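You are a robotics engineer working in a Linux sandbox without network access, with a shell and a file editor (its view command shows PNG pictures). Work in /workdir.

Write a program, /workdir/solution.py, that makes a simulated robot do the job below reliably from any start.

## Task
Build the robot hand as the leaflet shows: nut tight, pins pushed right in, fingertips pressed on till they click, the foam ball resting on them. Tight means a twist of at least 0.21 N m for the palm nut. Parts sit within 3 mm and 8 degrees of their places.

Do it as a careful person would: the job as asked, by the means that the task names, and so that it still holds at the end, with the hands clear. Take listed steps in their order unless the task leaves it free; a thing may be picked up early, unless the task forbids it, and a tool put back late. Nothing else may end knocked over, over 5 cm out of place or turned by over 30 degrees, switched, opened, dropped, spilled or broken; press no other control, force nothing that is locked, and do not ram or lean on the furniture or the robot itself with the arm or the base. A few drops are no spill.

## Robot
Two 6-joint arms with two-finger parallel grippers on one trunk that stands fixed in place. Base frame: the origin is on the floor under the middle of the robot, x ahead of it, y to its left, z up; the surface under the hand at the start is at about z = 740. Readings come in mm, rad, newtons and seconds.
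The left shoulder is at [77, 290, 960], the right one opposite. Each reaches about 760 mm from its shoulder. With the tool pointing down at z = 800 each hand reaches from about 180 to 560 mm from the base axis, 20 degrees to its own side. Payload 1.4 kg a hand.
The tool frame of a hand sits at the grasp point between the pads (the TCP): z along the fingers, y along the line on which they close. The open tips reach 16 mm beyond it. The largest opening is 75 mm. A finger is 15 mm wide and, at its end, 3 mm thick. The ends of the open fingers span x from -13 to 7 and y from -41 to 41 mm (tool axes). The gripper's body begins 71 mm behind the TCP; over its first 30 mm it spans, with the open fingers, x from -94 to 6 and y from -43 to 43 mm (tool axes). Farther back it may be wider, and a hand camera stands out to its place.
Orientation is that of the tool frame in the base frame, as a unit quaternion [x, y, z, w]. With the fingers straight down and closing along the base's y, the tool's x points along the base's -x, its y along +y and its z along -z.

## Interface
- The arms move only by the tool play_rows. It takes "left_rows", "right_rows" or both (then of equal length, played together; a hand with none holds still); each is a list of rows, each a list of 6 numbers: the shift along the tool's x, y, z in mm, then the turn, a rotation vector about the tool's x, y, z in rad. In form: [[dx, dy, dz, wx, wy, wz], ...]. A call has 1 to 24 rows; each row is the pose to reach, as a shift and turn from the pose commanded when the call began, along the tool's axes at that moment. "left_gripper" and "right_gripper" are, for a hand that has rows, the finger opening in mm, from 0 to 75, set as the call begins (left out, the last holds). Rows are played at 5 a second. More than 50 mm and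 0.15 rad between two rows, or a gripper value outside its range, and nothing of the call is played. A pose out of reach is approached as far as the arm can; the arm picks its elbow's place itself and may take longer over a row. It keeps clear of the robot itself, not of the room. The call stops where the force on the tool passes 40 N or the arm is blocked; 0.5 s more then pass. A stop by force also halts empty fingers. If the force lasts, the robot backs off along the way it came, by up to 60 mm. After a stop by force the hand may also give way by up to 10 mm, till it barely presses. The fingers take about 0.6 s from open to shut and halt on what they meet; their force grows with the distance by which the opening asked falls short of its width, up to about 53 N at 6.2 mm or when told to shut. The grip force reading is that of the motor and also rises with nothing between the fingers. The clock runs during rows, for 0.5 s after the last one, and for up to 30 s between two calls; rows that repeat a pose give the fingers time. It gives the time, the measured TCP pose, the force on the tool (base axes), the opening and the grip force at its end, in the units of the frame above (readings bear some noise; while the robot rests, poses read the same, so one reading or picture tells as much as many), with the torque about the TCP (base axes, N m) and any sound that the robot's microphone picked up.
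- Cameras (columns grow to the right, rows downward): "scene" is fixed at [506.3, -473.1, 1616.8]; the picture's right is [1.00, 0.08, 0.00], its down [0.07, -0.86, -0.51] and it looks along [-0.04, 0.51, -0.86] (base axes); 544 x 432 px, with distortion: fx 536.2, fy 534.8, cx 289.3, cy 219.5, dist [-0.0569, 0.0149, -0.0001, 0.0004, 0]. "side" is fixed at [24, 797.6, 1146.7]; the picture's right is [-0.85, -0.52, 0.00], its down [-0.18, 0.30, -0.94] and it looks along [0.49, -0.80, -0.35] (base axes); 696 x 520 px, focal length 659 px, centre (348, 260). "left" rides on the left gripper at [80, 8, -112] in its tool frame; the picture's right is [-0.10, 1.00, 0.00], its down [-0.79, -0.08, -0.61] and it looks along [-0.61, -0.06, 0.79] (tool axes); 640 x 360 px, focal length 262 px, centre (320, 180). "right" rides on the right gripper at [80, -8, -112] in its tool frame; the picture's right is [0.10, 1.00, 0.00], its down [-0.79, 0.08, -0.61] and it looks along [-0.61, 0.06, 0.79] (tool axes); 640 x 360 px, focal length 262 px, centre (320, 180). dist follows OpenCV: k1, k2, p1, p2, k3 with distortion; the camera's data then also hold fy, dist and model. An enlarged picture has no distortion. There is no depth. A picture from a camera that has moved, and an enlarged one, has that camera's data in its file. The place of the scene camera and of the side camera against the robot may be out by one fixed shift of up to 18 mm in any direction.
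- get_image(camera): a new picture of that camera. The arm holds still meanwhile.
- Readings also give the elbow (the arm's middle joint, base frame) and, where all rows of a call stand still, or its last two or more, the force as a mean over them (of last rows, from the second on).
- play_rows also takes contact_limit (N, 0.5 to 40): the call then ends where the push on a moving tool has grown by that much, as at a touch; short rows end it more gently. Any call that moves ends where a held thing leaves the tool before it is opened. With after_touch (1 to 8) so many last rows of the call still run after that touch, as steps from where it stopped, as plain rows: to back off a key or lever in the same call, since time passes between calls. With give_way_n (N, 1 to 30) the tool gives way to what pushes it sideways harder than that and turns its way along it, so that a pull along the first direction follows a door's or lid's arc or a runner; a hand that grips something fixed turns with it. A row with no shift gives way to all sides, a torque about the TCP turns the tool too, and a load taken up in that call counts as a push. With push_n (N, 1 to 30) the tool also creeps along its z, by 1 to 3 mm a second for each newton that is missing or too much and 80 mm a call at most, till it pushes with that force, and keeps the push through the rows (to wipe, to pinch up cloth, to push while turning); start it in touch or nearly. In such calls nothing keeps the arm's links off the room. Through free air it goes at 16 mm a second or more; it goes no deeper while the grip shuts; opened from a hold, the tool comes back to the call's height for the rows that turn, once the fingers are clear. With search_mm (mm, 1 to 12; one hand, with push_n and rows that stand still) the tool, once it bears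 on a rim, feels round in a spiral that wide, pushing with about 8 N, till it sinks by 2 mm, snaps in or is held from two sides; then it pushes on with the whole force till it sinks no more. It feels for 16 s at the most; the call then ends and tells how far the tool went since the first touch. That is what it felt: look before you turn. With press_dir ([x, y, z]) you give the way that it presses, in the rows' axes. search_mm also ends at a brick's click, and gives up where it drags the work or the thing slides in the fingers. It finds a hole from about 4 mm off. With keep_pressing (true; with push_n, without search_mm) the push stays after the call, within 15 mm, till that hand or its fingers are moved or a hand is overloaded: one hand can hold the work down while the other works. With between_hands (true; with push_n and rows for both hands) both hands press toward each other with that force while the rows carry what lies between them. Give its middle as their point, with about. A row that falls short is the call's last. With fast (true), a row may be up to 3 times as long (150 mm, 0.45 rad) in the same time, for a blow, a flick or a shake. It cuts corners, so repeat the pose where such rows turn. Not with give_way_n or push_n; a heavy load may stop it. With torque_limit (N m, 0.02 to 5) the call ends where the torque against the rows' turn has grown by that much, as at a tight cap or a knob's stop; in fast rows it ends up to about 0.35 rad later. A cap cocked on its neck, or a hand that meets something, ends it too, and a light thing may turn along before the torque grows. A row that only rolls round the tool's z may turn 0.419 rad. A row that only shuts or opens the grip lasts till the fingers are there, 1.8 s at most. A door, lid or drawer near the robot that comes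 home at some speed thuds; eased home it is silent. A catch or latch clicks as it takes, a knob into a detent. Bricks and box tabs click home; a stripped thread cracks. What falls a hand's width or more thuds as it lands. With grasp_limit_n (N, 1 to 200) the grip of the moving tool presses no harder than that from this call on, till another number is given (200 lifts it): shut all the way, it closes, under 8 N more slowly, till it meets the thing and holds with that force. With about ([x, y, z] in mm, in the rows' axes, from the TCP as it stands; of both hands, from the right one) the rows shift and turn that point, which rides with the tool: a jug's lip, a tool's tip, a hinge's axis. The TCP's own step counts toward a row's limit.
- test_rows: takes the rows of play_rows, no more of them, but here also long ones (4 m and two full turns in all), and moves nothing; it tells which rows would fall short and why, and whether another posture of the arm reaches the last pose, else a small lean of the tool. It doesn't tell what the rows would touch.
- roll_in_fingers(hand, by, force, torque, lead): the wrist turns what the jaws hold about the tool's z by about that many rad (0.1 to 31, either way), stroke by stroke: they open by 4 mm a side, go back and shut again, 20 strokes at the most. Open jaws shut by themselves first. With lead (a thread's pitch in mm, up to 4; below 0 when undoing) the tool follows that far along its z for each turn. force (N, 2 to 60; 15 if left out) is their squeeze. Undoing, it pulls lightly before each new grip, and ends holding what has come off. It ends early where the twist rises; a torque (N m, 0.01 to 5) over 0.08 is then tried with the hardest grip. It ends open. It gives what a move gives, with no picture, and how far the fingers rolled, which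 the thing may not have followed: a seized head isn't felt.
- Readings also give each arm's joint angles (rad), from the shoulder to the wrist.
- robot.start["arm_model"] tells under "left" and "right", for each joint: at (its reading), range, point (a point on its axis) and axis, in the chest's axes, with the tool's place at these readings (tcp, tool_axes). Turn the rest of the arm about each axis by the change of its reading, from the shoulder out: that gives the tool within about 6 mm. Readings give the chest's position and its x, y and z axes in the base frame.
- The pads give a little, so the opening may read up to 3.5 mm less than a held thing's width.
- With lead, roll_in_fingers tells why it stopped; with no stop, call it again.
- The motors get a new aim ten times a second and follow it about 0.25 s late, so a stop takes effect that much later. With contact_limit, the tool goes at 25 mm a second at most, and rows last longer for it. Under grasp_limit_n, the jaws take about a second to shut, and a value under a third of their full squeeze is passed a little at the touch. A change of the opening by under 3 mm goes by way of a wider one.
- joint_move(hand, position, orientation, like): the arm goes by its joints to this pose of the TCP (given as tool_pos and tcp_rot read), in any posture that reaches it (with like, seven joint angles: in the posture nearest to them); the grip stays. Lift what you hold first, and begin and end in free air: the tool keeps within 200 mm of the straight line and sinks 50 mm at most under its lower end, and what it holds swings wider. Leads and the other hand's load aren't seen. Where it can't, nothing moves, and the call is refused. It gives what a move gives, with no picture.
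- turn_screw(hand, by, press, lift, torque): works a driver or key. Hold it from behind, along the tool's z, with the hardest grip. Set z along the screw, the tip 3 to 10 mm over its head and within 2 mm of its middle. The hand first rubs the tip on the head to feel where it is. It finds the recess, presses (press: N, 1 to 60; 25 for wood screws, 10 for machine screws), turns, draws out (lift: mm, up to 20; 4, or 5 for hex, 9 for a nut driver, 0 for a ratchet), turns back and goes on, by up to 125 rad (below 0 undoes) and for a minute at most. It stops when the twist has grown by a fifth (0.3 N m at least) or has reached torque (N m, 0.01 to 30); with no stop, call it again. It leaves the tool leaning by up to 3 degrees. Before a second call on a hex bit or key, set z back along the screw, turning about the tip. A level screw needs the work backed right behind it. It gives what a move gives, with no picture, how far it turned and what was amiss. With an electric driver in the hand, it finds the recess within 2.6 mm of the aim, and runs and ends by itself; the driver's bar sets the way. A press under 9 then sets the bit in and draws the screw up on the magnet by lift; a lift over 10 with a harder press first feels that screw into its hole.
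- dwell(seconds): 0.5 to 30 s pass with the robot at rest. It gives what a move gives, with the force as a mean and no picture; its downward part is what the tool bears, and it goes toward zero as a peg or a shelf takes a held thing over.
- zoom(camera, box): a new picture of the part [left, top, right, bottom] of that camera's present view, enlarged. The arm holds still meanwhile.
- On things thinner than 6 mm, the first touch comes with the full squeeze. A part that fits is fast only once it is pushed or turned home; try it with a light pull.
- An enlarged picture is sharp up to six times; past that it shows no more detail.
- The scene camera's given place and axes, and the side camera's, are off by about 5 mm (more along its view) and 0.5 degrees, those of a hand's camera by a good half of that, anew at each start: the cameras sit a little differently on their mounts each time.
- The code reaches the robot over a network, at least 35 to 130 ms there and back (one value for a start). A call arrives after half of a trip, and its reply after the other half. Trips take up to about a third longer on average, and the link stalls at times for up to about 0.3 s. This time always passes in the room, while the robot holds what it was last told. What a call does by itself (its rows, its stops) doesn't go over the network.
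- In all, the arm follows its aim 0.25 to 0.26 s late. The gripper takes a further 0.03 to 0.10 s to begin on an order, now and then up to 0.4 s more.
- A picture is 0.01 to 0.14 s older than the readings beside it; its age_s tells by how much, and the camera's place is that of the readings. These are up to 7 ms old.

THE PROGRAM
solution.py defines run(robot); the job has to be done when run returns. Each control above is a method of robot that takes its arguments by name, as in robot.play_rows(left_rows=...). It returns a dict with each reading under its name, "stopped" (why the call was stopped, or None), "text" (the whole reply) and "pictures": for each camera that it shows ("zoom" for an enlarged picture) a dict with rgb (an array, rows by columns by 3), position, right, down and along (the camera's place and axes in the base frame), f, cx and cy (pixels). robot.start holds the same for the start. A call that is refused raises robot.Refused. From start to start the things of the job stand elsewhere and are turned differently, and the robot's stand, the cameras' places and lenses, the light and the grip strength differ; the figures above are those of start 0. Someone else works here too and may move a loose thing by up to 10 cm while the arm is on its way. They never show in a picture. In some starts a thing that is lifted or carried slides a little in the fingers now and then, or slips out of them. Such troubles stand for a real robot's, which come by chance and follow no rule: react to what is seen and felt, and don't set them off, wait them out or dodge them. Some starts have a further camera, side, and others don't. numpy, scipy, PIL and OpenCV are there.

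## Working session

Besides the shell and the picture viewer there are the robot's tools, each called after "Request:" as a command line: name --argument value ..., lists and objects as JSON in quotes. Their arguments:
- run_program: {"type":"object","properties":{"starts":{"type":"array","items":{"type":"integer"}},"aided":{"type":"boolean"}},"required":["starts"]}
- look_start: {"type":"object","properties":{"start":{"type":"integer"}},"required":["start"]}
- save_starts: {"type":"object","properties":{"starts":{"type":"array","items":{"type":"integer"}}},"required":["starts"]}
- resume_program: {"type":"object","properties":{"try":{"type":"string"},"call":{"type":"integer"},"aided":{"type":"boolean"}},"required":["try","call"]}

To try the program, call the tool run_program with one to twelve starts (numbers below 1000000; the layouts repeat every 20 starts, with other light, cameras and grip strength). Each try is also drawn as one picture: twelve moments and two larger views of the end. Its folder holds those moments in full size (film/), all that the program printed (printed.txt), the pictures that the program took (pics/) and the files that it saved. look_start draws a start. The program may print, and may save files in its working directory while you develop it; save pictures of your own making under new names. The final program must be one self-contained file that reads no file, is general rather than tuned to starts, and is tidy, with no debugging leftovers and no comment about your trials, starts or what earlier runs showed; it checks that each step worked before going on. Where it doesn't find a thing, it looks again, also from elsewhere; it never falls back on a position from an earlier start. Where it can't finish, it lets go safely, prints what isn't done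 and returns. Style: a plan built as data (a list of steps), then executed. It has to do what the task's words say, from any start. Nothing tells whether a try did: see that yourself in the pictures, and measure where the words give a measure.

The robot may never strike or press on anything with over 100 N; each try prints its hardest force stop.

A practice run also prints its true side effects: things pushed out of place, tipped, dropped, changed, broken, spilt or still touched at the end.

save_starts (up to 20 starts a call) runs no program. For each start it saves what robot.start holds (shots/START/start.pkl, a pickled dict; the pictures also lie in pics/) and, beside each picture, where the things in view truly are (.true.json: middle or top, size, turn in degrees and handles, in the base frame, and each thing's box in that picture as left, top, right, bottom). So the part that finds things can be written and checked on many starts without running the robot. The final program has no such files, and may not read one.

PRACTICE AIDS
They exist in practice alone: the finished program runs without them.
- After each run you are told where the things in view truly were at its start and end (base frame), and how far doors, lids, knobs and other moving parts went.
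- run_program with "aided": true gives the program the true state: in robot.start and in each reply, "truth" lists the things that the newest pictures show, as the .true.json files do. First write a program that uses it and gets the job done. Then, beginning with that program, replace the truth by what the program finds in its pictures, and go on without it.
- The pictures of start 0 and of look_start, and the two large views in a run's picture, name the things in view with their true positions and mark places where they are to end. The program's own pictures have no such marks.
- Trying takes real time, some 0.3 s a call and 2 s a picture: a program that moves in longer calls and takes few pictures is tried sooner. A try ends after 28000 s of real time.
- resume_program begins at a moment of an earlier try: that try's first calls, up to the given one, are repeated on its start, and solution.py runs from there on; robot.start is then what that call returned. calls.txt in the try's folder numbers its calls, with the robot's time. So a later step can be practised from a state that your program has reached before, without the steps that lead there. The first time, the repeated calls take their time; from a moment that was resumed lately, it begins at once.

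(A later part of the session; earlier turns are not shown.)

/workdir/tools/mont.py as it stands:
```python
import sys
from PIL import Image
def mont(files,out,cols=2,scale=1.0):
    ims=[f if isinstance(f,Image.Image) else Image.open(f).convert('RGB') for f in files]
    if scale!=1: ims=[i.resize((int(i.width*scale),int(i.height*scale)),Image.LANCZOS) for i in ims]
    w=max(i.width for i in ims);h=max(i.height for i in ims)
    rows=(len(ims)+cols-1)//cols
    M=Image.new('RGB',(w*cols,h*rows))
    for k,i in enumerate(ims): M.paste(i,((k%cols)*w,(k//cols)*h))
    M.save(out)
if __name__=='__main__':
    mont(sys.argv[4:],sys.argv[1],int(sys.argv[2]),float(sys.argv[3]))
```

```bash
cd /workdir && grep -A200 'saved nut' runs/012_start4/dev.txt | cut -c1-125 | grep -v '^F[048]* .* 1[23]\.' | head -95;  tail -8 runs/012_start9/dev.txt | cut -c1-125
```

```text
=== saved nut 228
[[inf inf inf]
 [0.7 1.3 inf]
 [0.3 0.3 0.3]]
finger left True 0.39 0.33 3 0.0 s
  fit 86 t=366 l finger s=0.77 n=281 d=[-0.8 -1.8 -2.6] r=[ 0.2 -0.2 -0.5] z=5.7 tilt=[-2.1 -0.6]
  fit 87 t=369 l finger s=0.71 n=325 d=[0.  0.3 0.2] r=[-0.   0.2  0.3] z=5.9 tilt=[-2.  -0.5]
width 13.0
  fit 88 t=377 l finger* s=0.66 n=315 d=[ 0.7 -0.8  1.4] r=[-1.7 -2.3 -0.3] z=132.3 tilt=[-1.2  1.3]
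  fit 89 t=377 l palm plate s=0.91 n=152 d=[0.9 0.8 0.2] r=[ 0.1 -0.2 -0.2] z=72.1 tilt=[0.1 0. ]
  fit 90 t=380 l finger* s=0.64 n=318 d=[-0.2 -0.1  0. ] r=[ 0.  -0.1  0.1] z=108.1 tilt=[-0.2 -0. ]
  fit 91 t=380 l palm plate s=0.84 n=162 d=[-0.3 -0.4 -0.1] r=[ 0.2 -0.  -0. ] z=71.9 tilt=[ 0.1 -0.2]
  fit 92 t=383 l finger* s=0.67 n=316 d=[ 0.2 -0.5  0.1] r=[-0.6 -0.5  0.1] z=107.9 tilt=[-0.3  0.4]
  fit 93 t=383 l palm plate s=0.85 n=155 d=[-0.5 -0.7 -0.1] r=[ 0.1  0.  -0.2] z=71.9 tilt=[ 0.1 -0.2]
  fit 94 t=384 l finger* s=0.68 n=315 d=[ 0.1 -0.2 -0. ] r=[-0.2 -0.2  0. ] z=108.1 tilt=[-0.1  0.2]
  fit 95 t=384 l palm plate s=0.85 n=155 d=[ 0.3  0.1 -0. ] r=[ 0.2 -0.1 -0. ] z=71.9 tilt=[ 0.  -0.4]
before [ 0.3  0.4 29.3] [-1.4, 0.1, -0.5] [-0.01, 0.01, 0.0] 13.0
20 [ 1.7  0.  22.7] [0.6, 0.0, -0.3] [0.06, 0.0, 0.0] 13.0
9.0 [ 1.8 -0.9 11.7] [0.1, 0.2, -0.2] [-0.01, 0.02, 0.03] 13.0
-2 [ 1.1 -1.1  2.7] [-1.2, 1.7, 1.7] [-0.02, 0.0, 0.02] 13.0
F12 [ 0.3  1.6 -2.1] [-1.6, 0.9, 11.8] [-0.12, -0.1, -0.02] 13.0
F-4 [ 2.4 -0.6  2.5] [-1.3, 1.1, -2.3] [-0.01, 0.01, 0.05] 13.0
F3 [1.9 0.8 0.7] [-3.2, 0.9, 4.0] [-0.04, -0.03, 0.05] 13.0
  fit 96 t=400 l palm plate s=0.83 n=170 d=[ 0.6 -0.  -0.2] r=[-0.   0.1 -0. ] z=71.7 tilt=[ 0.1 -0.4]
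  fit 97 t=400 l finger s=0.66 n=305 d=[-0.2  0.6 -4.7] r=[-0.1  0.1  0.3] z=73.8 tilt=[ 0.2 -0.3]
finger seated [-0.5  0.1 -4.7 -0.1 -0.   0.3] 0.66
=== saved finger 263
finger right True 0.14 0.14 2 0.0 s
  fit 98 t=412 r finger s=0.61 n=430 d=[-0.3 -0.4 -3.4] r=[-0.3 -1.1 -0.1] z=5.0 tilt=[-3.  -0.1]
  fit 99 t=415 r finger s=0.68 n=360 d=[ 0.1 -0.1 -0.1] r=[-0.  -0.1  0. ] z=5.0 tilt=[-3.2 -0.1]
width 13.2
  fit 100 t=425 r finger* s=0.64 n=388 d=[ 0.5 -1.2  1.2] r=[ 0.8 -1.3  0.4] z=136.1 tilt=[-1.1 -1.1]
  fit 101 t=425 r palm plate s=0.67 n=310 d=[-1.9  4.1 -2.9] r=[-0.7 -1.4 -0.1] z=68.7 tilt=[-1.3  0.3]
  fit 102 t=427 r finger* s=0.57 n=391 d=[ 0.4 -0.2 -0.7] r=[-0.  -0.1  0.3] z=104.9 tilt=[-1.1  0.5]
  fit 103 t=427 r palm plate s=0.58 n=272 d=[ 0.4 -0.2 -0. ] r=[-0.2 -0.4 -0.1] z=68.7 tilt=[-1.7  0.6]
  fit 104 t=430 r finger* s=0.54 n=387 d=[ 0.4 -0.5 -0.6] r=[-0.1  0.1  0.3] z=101.3 tilt=[-1.5  0.8]
  fit 105 t=430 r palm plate s=0.58 n=281 d=[ 0.6 -0.1  0.4] r=[ 0.2 -0.   0.1] z=69.1 tilt=[-1.7  0.4]
before [-1.2  0.2 24.8] [1.9, 3.3, -0.6] [0.0, 0.0, 0.07] 13.0
20 [ 0.5  1.4 18.7] [0.7, 1.2, -0.6] [0.02, -0.04, -0.01] 13.0
9.0 [0.1 1.8 7.5] [2.0, 1.0, -0.1] [0.01, 0.04, 0.03] 13.0
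-2 [0.1 1.5 2.7] [1.0, 1.2, 1.6] [0.01, 0.01, 0.02] 13.0
F12 [-1.2 -0.7 -2.4] [-1.1, -2.4, 10.8] [0.11, 0.03, 0.04] 13.0
F-4 [-0.6  1.5  8.8] [1.7, 3.1, 0.5] [-0.12, 0.06, 0.04] 13.0
F3 [-1.   1.2  1.4] [1.3, 0.5, 2.6] [0.0, 0.03, 0.02] 13.0
  fit 106 t=446 r palm plate s=0.56 n=272 d=[-0.  -0.6 -0.7] r=[-0.3  0.2 -0.6] z=68.4 tilt=[-1.4  0.7]
  fit 107 t=446 r finger s=0.73 n=349 d=[ 0.1 -3.4  1. ] r=[3.4 0.3 1.5] z=76.9 tilt=[-1.1 -2.7]
finger seated [-0.6  0.2  1.5  1.4 -3.1  1.4] 0.73
=== saved finger 299
pin left True 0.1 0.48 8 0.2 s
  fit 108 t=464 l pin s=0.67 n=205 d=[-1.8  0.6 -5. ] r=[-0.2  0.4  0.2] z=3.0 tilt=[-55.6 -14. ]
  fit 109 t=467 l pin s=0.49 n=205 d=[-0.5 -0.2  0.6] r=[ 0.1  0.7 -0.9] z=3.6 tilt=[-55.8 -13.1]
width 17.0
  fit 110 t=475 l pin* s=0.60 n=175 d=[-0.2  0.2 -0.8] r=[-1.6  1.5  0.3] z=87.5 tilt=[-43.1 -37.7]
  fit 111 t=475 l palm plate s=0.69 n=347 d=[ 1.2 -1.4  3.4] r=[-0.1  0.9  1.4] z=71.8 tilt=[-0.6  0.8]
  fit 112 t=478 l pin* s=0.63 n=38 d=[ 0.  -0.1  0.1] r=[-0.1  0.1  0.1] z=93.3 tilt=[-42.3 -38.6]
  fit 113 t=478 l palm plate s=0.37 n=303 d=[-0.2 -0.7 -1.7] r=[-0.6  0.8 -0.2] z=70.1 tilt=[0.2 1.4]
before [-23.7 -21.3   0.9] [0.5, -0.4, 0.3] [0.04, 0.0, -0.01] 17.0
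24 [-21.2 -19.1  -0.8] [-1.8, -0.2, 0.1] [-0.01, 0.0, 0.04] 17.0
11.0 [-14.1 -11.8  -2.5] [-0.8, -0.4, -1.8] [-0.06, 0.02, -0.01] 17.0
-2 [-5.5 -4.  -2.2] [0.1, -3.0, -2.9] [-0.04, -0.01, 0.01] 17.0
F2 [-1.7 -1.2 -2.1] [0.1, -2.2, -2.8] [-0.04, 0.08, -0.05] 17.0
F4 [-0.3  0.2 -2. ] [-1.1, -2.9, -2.1] [-0.11, 0.08, -0.05] 17.0
F6 [ 0.4  0.5 -2. ] [-2.1, -3.4, -1.8] [-0.11, 0.12, -0.01] 17.0
F8 [ 8.   7.1 -0.5] [0.6, -5.4, -4.3] [-0.26, 0.27, 0.04] 17.0
  fit 114 t=492 l palm plate s=0.17 n=341 d=[0.1 0.4 2.1] r=[ 0.  -0.3 -0.5] z=72.3 tilt=[-0.1  1.4]
  fit 115 t=492 l pin s=0.30 n=57 d=[-5.3 -3.9 -0.2] r=[-2.4 -1.9  0.4] z=94.3 tilt=[-43. -38.]
pin seated [ 0.1  0.6  6.6  0.4 -0.1  3. ] 0.3
=== saved pin 330
pin right False 0.01 0.01 0 0.6 s
  fit 116 t=507 r pin s=0.72 n=199 d=[-0.4  0.6 -4.5] r=[-0.3 -0.4 -0.1] z=3.4 tilt=[-57.1   4.1]
  fit 117 t=510 r pin s=0.67 n=195 d=[ 0.4 -0.   1. ] r=[ 0.1 -0.4  0.1] z=4.4 tilt=[-57.2   4. ]
pin left True 0.01 0.45 8 0.1 s
  fit 118 t=542 l pin s=0.57 n=205 d=[ 3.7 -2.6 -4.3] r=[-0.7 -0.7 -0.8] z=2.4 tilt=[ -0.8 -57.3]
  fit 119 t=545 l pin s=0.52 n=205 d=[-0.4 -0.2  0.7] r=[0.2 0.2 0.3] z=3.2 tilt=[ -0.5 -57.3]
width 16.8
  fit 120 t=556 l pin* s=0.58 n=177 d=[-0.3  0.2  0.3] r=[-1.9  1.8 -0.7] z=95.6 tilt=[ 54.2 -18.6]
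  fit 121 t=556 l palm plate s=0.37 n=322 d=[ 5.4 -0.  -3.7] r=[-2.1 -0.4  2. ] z=68.6 tilt=[-0.5  3.4]
  fit 122 t=560 l pin* s=0.57 n=163 d=[-0.4 -0.  -0.1] r=[-2.  -1.2  1.2] z=88.0 tilt=[ 55.3 -14.9]
  fit 123 t=560 l palm plate s=0.27 n=236 d=[-0.2 -0.9  0.5] r=[-0.5  0.2  0.6] z=69.1 tilt=[-0.3  3.9]
finger right True 0.34 0.42 3 0.0 s
  fit 117 t=462 r finger s=0.69 n=261 d=[-2.3  0.1 -3.1] r=[-0.5  0.2 -0.2] z=5.1 tilt=[-1.8  0.5]
  fit 118 t=465 r finger s=0.65 n=354 d=[0.8 0.5 0.3] r=[ 0.2 -0.2 -0.4] z=5.4 tilt=[-2.   0.3]
width 13.2
  fit 119 t=476 r finger* s=0.58 n=351 d=[-2.1  0.   0.2] r=[1.1 0.1 0.7] z=128.6 tilt=[0.3 0.8]
  fit 120 t=476 r palm plate s=0.46 n=317 d=[-10.3   3.7  -0.8] r=[1.  3.2 0.4] z=66.6 tilt=[2.8 1.3]
  fit 121 t=480 r finger* s=0.10 n=355 d=[ 0.1 -0.   0.3] r=[-0.8 -0.4  0.1] z=117.2 tilt=[ 4.1 -1.4]
  fit 122 t=480 r palm plate s=0.41 n=375 d=[ 2.6 -3.2  0.5] r=[-0.8  0.1 -0.2] z=67.2 tilt=[2.7 2.5]
```

```bash
cd /workdir && python tools/mont.py v/a.png 3 0.62 runs/012_start4/fit/{094,095,097,104,105,107,109,112,113,115,120,123}.jpg
```

```text
(no output)
```

View /workdir/v/a.png

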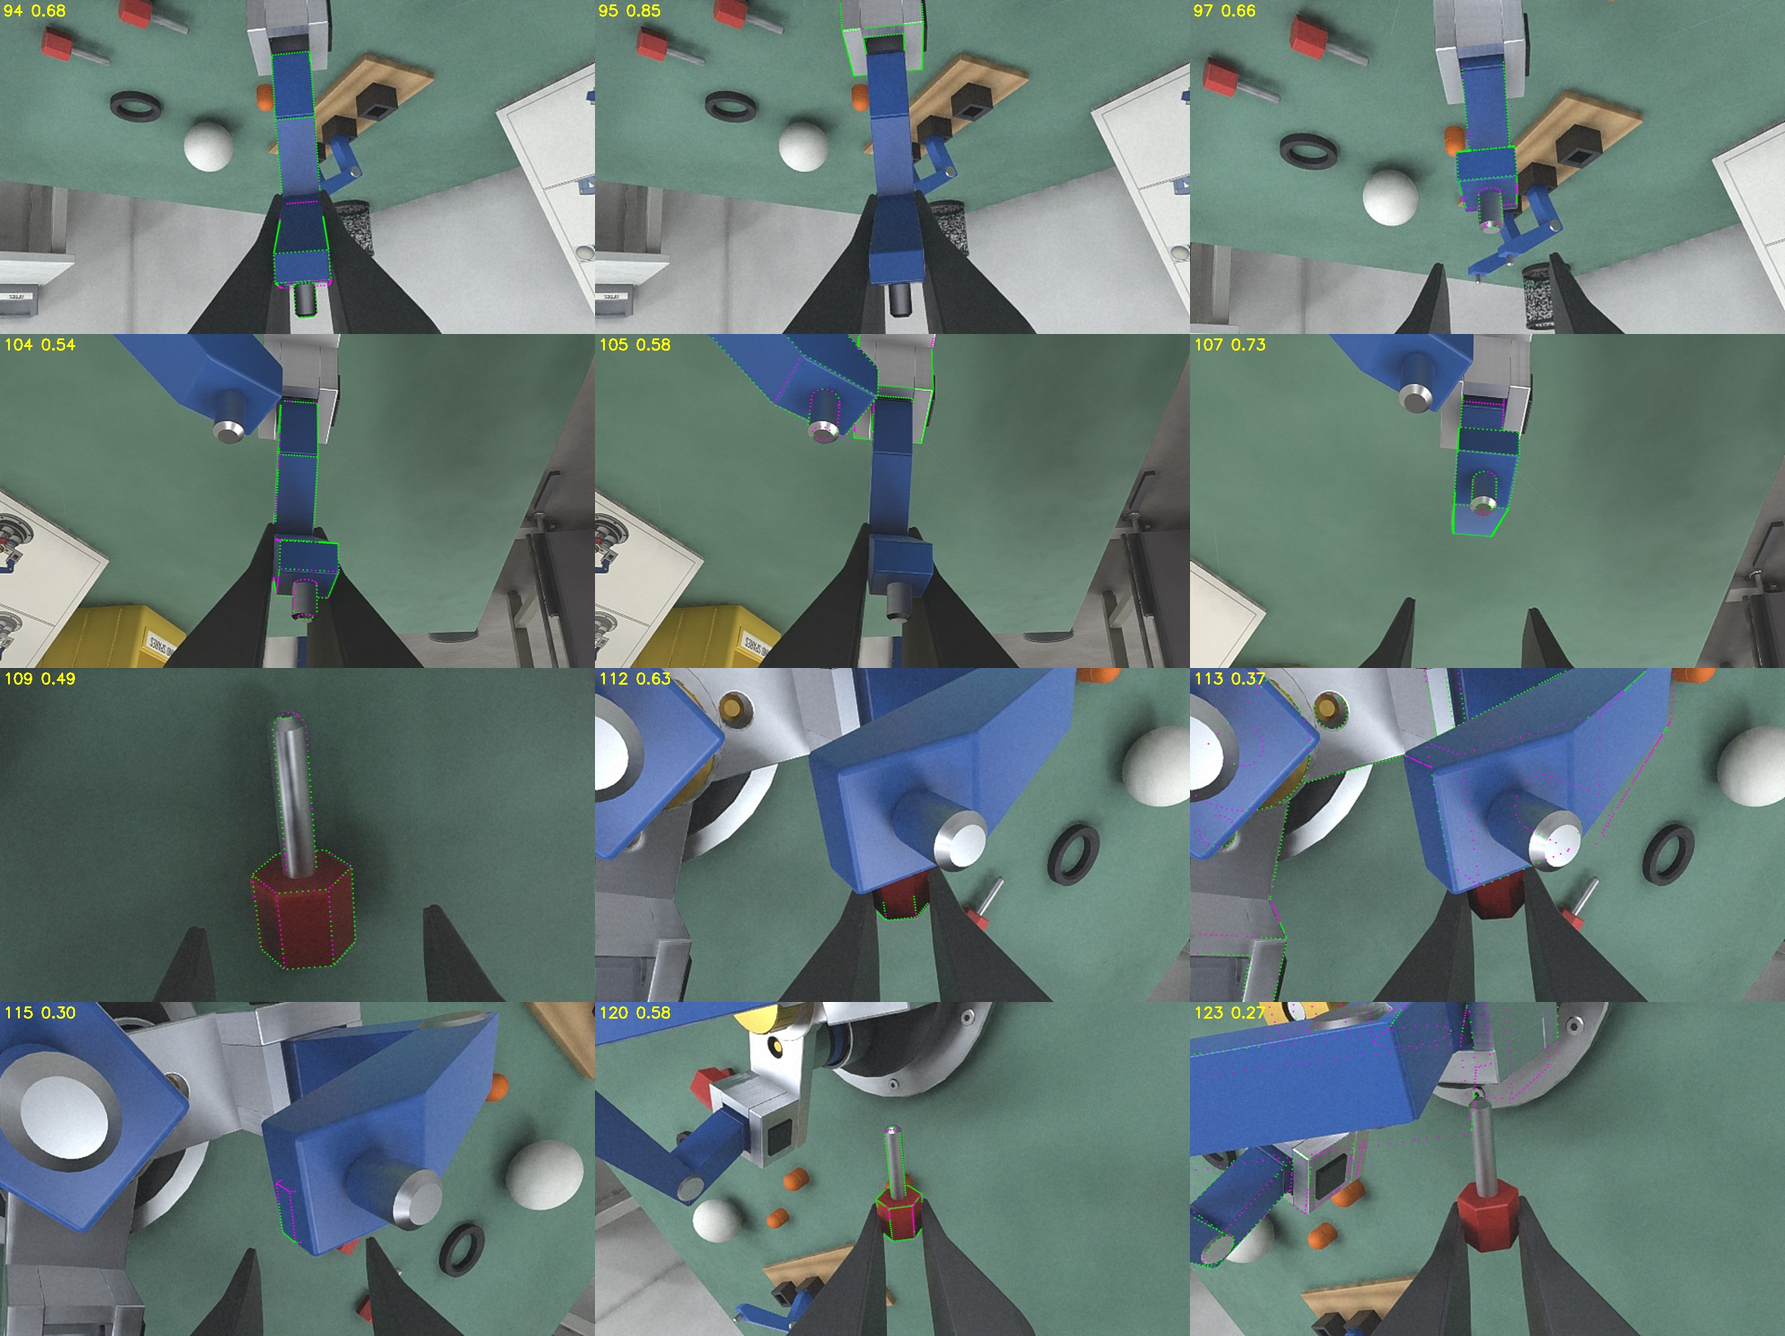

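```bash
cd /workdir; ls; wc -l src/*.py tools/*.py; cat src/a_geometry.py src/b_shapes.py
```

```text
kin.pkl
pics
runs
shots
solution.py
src
start0
tools
v
  156 src/a_geometry.py
  133 src/b_shapes.py
  139 src/c_parts.py
  176 src/d_fit.py
  168 src/e_arm.py
  146 src/g_reach.py
   68 src/h_bench.py
  179 src/i_work.py
   63 tools/dev.py
    4 tools/devlib.py
   52 tools/exp.py
   26 tools/feas.py
   20 tools/fit_base.py
   24 tools/fit_finger.py
   47 tools/fit_jaw.py
   23 tools/fit_plate.py
   29 tools/fit_small.py
   16 tools/kin1.py
   18 tools/kin2.py
   20 tools/kin3.py
   53 tools/model_fit.py
   12 tools/mont.py
   39 tools/put.py
   17 tools/stiff.py
 1628 total
"""Builds the robot hand of the leaflet: motors, palm plate, nut, fingers, pins, fingertips, ball.

Every part has a small solid model. Its edges are fitted to the pictures, so that the held part and
its seat are measured by the same hand camera, and the arm's own errors drop out.
Lengths are in mm, angles in rad, poses are 4 x 4 matrices.
"""
from dataclasses import dataclass, field

import cv2
import numpy as np
from scipy.optimize import least_squares
from scipy.spatial import ConvexHull
from scipy.spatial.transform import Rotation

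TABLE = 740.0
DEG = np.pi / 180
THIRD = 2 * np.pi / 3
EX, EY, EZ = np.eye(3)


# ---------------------------------------------------------------- poses

def unit(v):
    v = np.asarray(v, float)
    return v / np.maximum(np.linalg.norm(v, axis=-1, keepdims=True), 1e-12)


def pose(rotation, position=(0, 0, 0)):
    T = np.eye(4)
    T[:3, :3], T[:3, 3] = rotation, position
    return T


def shift(x=0.0, y=0.0, z=0.0):
    return pose(np.eye(3), (x, y, z))


def turn(rotvec):
    return pose(cv2.Rodrigues(np.asarray(rotvec, float))[0])


def inv(T):
    return pose(T[:3, :3].T, -T[:3, :3].T @ T[:3, 3])


def carry(T, points):
    return np.asarray(points, float) @ T[:3, :3].T + T[:3, 3]


def from_row(row):
    return shift(*row[:3]) @ turn(row[3:])


def to_row(T):
    return np.r_[T[:3, 3], Rotation.from_matrix(T[:3, :3]).as_rotvec()]


def gap(A, B):
    """Distance and angle between two poses."""
    row = to_row(inv(A) @ B)
    return np.linalg.norm(row[:3]), np.linalg.norm(row[3:])


def blend(A, B, share):
    return A @ from_row(share * to_row(inv(A) @ B))


def heading(v):
    return np.arctan2(v[1], v[0])


def wrap(angle, period=2 * np.pi):
    return (angle + period / 2) % period - period / 2


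def angle_between(a, b):
    return np.arccos(np.clip(unit(a) @ unit(b), -1, 1))


def swing(a, b):
    """The least turn that takes direction a to direction b."""
    return turn(unit(np.cross(a, b)) * angle_between(a, b))


def standing(x, y, yaw=0.0, z=TABLE):
    return shift(x, y, z) @ turn(EZ * yaw)


# ---------------------------------------------------------------- arm kinematics

class Chain:
    """The six joints of an arm: a turret, three pitch joints, a side swing and a roll."""
    USED = [0, 1, 3, 4, 5, 6]

    def __init__(self, model, chest):
        self.rest = np.array(model["at"])[self.USED]
        self.low, self.high = np.array(model["range"])[self.USED].T
        self.points = np.array(model["point"])[self.USED] + chest
        self.axes = unit(np.array(model["axis"])[self.USED])
        axes = Rotation.from_matrix(np.array(model["tool_axes"]).T).as_matrix()
        self.tool = pose(axes, np.array(model["tcp"]) + chest)
        wrist = self.points[5] + self.axes[5] * ((self.points[4] - self.points[5]) @ self.axes[5])
        self.wrist = carry(inv(self.tool), wrist)
        self.foot = self.points[0, :2]
        self.offset = np.linalg.norm(self.points[1, :2] - self.foot)
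        self.upper, self.fore, self.drop = np.linalg.norm(np.diff([*self.points[1:4], wrist], axis=0), axis=1)
        self.zero = self._angles(self.tool[None])[0]
        nudged = np.array([self.forward(self.rest + 0.01 * e) for e in np.eye(6)])
        self.sign = np.sign(np.diag(self._angles(nudged) - self.zero))

    def links(self, q):
        """How far each link has moved from its rest pose."""
        T, moved = np.eye(4), []
        for point, axis, angle in zip(self.points, self.axes, q - self.rest):
            R = cv2.Rodrigues(axis * angle)[0]
            T = T @ pose(R, point - R @ point)
            moved.append(T)
        return moved

    def forward(self, q):
        return self.links(q)[-1] @ self.tool

    def jacobian(self, q, point=(0, 0, 0)):
        """The shift (m) and turn of a point of the tool for a turn of each joint, in the base's axes."""
        links = np.array(self.links(q))
        axes = np.einsum("jab,jb->ja", links[:, :3, :3], self.axes)
        points = np.einsum("jab,jb->ja", links[:, :3, :3], self.points) + links[:, :3, 3]
        return np.c_[np.cross(axes, carry(links[-1] @ self.tool, point) - points) / 1000, axes].T

    def _angles(self, T):
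        x, z = T[:, :3, 0], T[:, :3, 2]
        wrist = T[:, :3, :3] @ self.wrist + T[:, :3, 3]
        flat = wrist[:, :2] - self.foot
        out = np.c_[unit(flat), np.zeros(len(T))]
        side = np.cross(EZ, out)
        pitch = np.arctan2((z * out).sum(1), -z[:, 2])
        lean = np.arcsin(np.clip((z * side).sum(1), -1, 1))
        inward = -(out * np.cos(pitch)[:, None] + EZ * np.sin(pitch)[:, None])
        roll = np.arctan2((np.cross(inward, x) * z).sum(1), (inward * x).sum(1))
        r = np.linalg.norm(flat, axis=1) - self.offset - self.drop * np.sin(pitch)
        h = wrist[:, 2] - self.points[1, 2] + self.drop * np.cos(pitch)
        cosine = (r * r + h * h - self.upper ** 2 - self.fore ** 2) / (2 * self.upper * self.fore)
        elbow = np.where(np.abs(cosine) < 0.997, np.arccos(np.clip(cosine, -1, 1)), np.nan)
        shoulder = np.arctan2(r, h) - np.arctan2(self.fore * np.sin(elbow), self.upper + self.fore * np.cos(elbow))
        return np.c_[np.arctan2(flat[:, 1], flat[:, 0]), shoulder, elbow, -pitch - shoulder - elbow, lean, roll]

    def inverse(self, T):
        """Joint angles for one pose or many; NaN where the arm is too short."""
        q = self.rest + self.sign * (self._angles(np.reshape(T, (-1, 4, 4))) - self.zero)
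        return q.reshape(np.shape(T)[:-2] + (6,))

    def slack(self, q):
        """The least angle that any joint has left; below zero it is out of reach."""
        room = np.minimum(q - self.low, self.high - q)
        room[..., 2] -= 0.25
        return np.nan_to_num(room.min(-1), nan=-1.0)


# ---------------------------------------------------------------- solid models

EYE = np.eye(4)


def spread(length):
    """Shares of a length, about one to the millimetre."""
    count = max(2, round(length))
    return (np.arange(count) + 0.5) / count


def circle(radius, z, angles):
    return np.c_[radius * np.cos(angles), radius * np.sin(angles), np.full(len(angles), float(z))]


def corners(xs, ys, zs):
    return np.array([(x, y, z) for x in xs for y in ys for z in zs], float)


class Shape:
    """Convex solids, sharp edges (point, tangent) and round flanks (centre, axis, radius, slope)."""

    def __init__(self):
        self.solids, self.edges, self.flanks = [], [], []

    def solid(self, points):
        points = np.asarray(points, float)
        planes = np.unique(ConvexHull(points).equations.round(4), axis=0)
        self.solids.append((planes, points))
        return self

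    def line(self, *points, closed=False):
        points = np.array(points + points[:closed], float)
            along = a + np.outer(spread(np.linalg.norm(b - a)), b - a)
            self.edges.append(np.c_[along, np.tile(unit(b - a), (len(along), 1))])
        return self

    def rings(self, *rings):
        for radius, z in rings:
            angles = 2 * np.pi * spread(2 * np.pi * radius)
            self.edges.append(np.c_[circle(radius, z, angles), circle(1, 0, angles + np.pi / 2)])
        return self

    def flank(self, *profile):
        for (r0, z0), (r1, z1) in zip(profile, profile[1:]):
            self.flanks.append(np.array([(0, 0, z0 + s * (z1 - z0), *EZ, r0 + s * (r1 - r0), (r1 - r0) / (z1 - z0))
                                         for s in spread(np.hypot(r1 - r0, z1 - z0))]))
        return self

    def round(self, *profile, sides=14):
        return self.solid(np.vstack([circle(r, z, 2 * np.pi * np.arange(sides) / sides) for r, z in profile]))

    def lathe(self, *profile):
        return self.round(*profile).flank(*profile)

    def tube(self, inner, outer, bottom, top, sides=12):
        for k in range(sides):
            angles = 2 * np.pi * np.array([k - 0.05, k + 1.05]) / sides
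            self.solid(np.vstack([circle(r, z, angles) for r in (inner * 1.045, outer) for z in (bottom, top)]))
        return self

    def add(self, other, T=EYE):
        R = T[:3, :3]
        for planes, points in other.solids:
            normals = planes[:, :3] @ R.T
            self.solids.append((np.c_[normals, planes[:, 3] - normals @ T[:3, 3]], carry(T, points)))
        self.edges += [np.c_[carry(T, e[:, :3]), e[:, 3:] @ R.T] for e in other.edges]
        self.flanks += [np.c_[carry(T, f[:, :3]), f[:, 3:6] @ R.T, f[:, 6:]] for f in other.flanks]
        return self

    def around(self, other, count=3):
        for k in range(count):
            self.add(other, turn(EZ * 2 * np.pi * k / count))
        return self

    def points(self):
        return np.vstack([points for _, points in self.solids])

    def skin(self, grain=4.0):
        """Points about a grain apart all over the solids."""
        found = [self.points()]
        for _, points in self.solids:
            for a, b, c in points[ConvexHull(points).simplices]:
                count = 1 + int(1.5 * np.linalg.norm([b - a, c - a, c - b], axis=1).max() / grain)
                u, v = np.array(np.triu_indices(count + 1)) / count
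                found.append(np.outer(u, a) + np.outer(v - u, b) + np.outer(1 - v, c))
        found = np.vstack(found)
        found = found[np.unique(np.round(found / grain).astype(int) @ (1, 1000, 1000000), return_index=True)[1]]
        return found[self.distance(found) > -1]

    def _planes(self):
        sizes = [len(planes) for planes, _ in self.solids]
        return np.vstack([planes for planes, _ in self.solids]).astype(np.float32), np.cumsum([0] + sizes[:-1])

    def distance(self, points):
        """A lower bound of each point's distance from the solids; below zero inside."""
        planes, starts = self._planes()
        heights = np.asarray(points, np.float32) @ planes[:, :3].T + planes[:, 3]
        return np.maximum.reduceat(heights, starts, axis=-1).min(-1)

    def hides(self, points, eye, swell=-0.15):
        """Which of the points the solids hide from the eye."""
        if not self.solids or not len(points):
            return np.zeros(len(points), bool)
        planes, starts = self._planes()
        near = points.astype(np.float32) @ planes[:, :3].T + (planes[:, 3] - swell)
        far = (planes[:, :3] @ eye + planes[:, 3] - swell).astype(np.float32)
        with np.errstate(divide="ignore", invalid="ignore"):
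            cut = near / (near - far)
        enter = np.where(near > 0, np.where(far > 0, 2, cut), 0)
        leave = np.where((far > 0) & (near <= 0), cut, 1)
        return (np.maximum.reduceat(enter, starts, axis=1) < np.minimum.reduceat(leave, starts, axis=1)).any(1)

    def outline(self, eye):
        """Points, tangents and curve numbers of all edges and flank silhouettes, hidden ones too."""
        curves = list(self.edges)
        for flank in self.flanks:
            centre, axis, radius, slope = flank[:, :3], flank[:, 3:6], flank[:, 6:7], flank[:, 7:]
            height = ((eye - centre) * axis).sum(1, keepdims=True)
            toward = eye - centre - height * axis
            cosine = (radius + slope * height) / np.maximum(np.linalg.norm(toward, axis=1, keepdims=True), 1e-6)
            sine, toward = np.sqrt(np.maximum(1 - cosine ** 2, 0)), unit(toward)
            across = np.cross(axis, toward)
            both = []
            for side in (1, -1):
                out = cosine * toward + side * sine * across
                both.append(np.c_[centre + radius * out, side * unit(axis + slope * out)][sine[:, 0] > 0])
            curves.append(np.vstack(both))
        stack = np.vstack(curves)
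        return stack[:, :3], stack[:, 3:], np.repeat(np.arange(len(curves)), [len(c) for c in curves])
```

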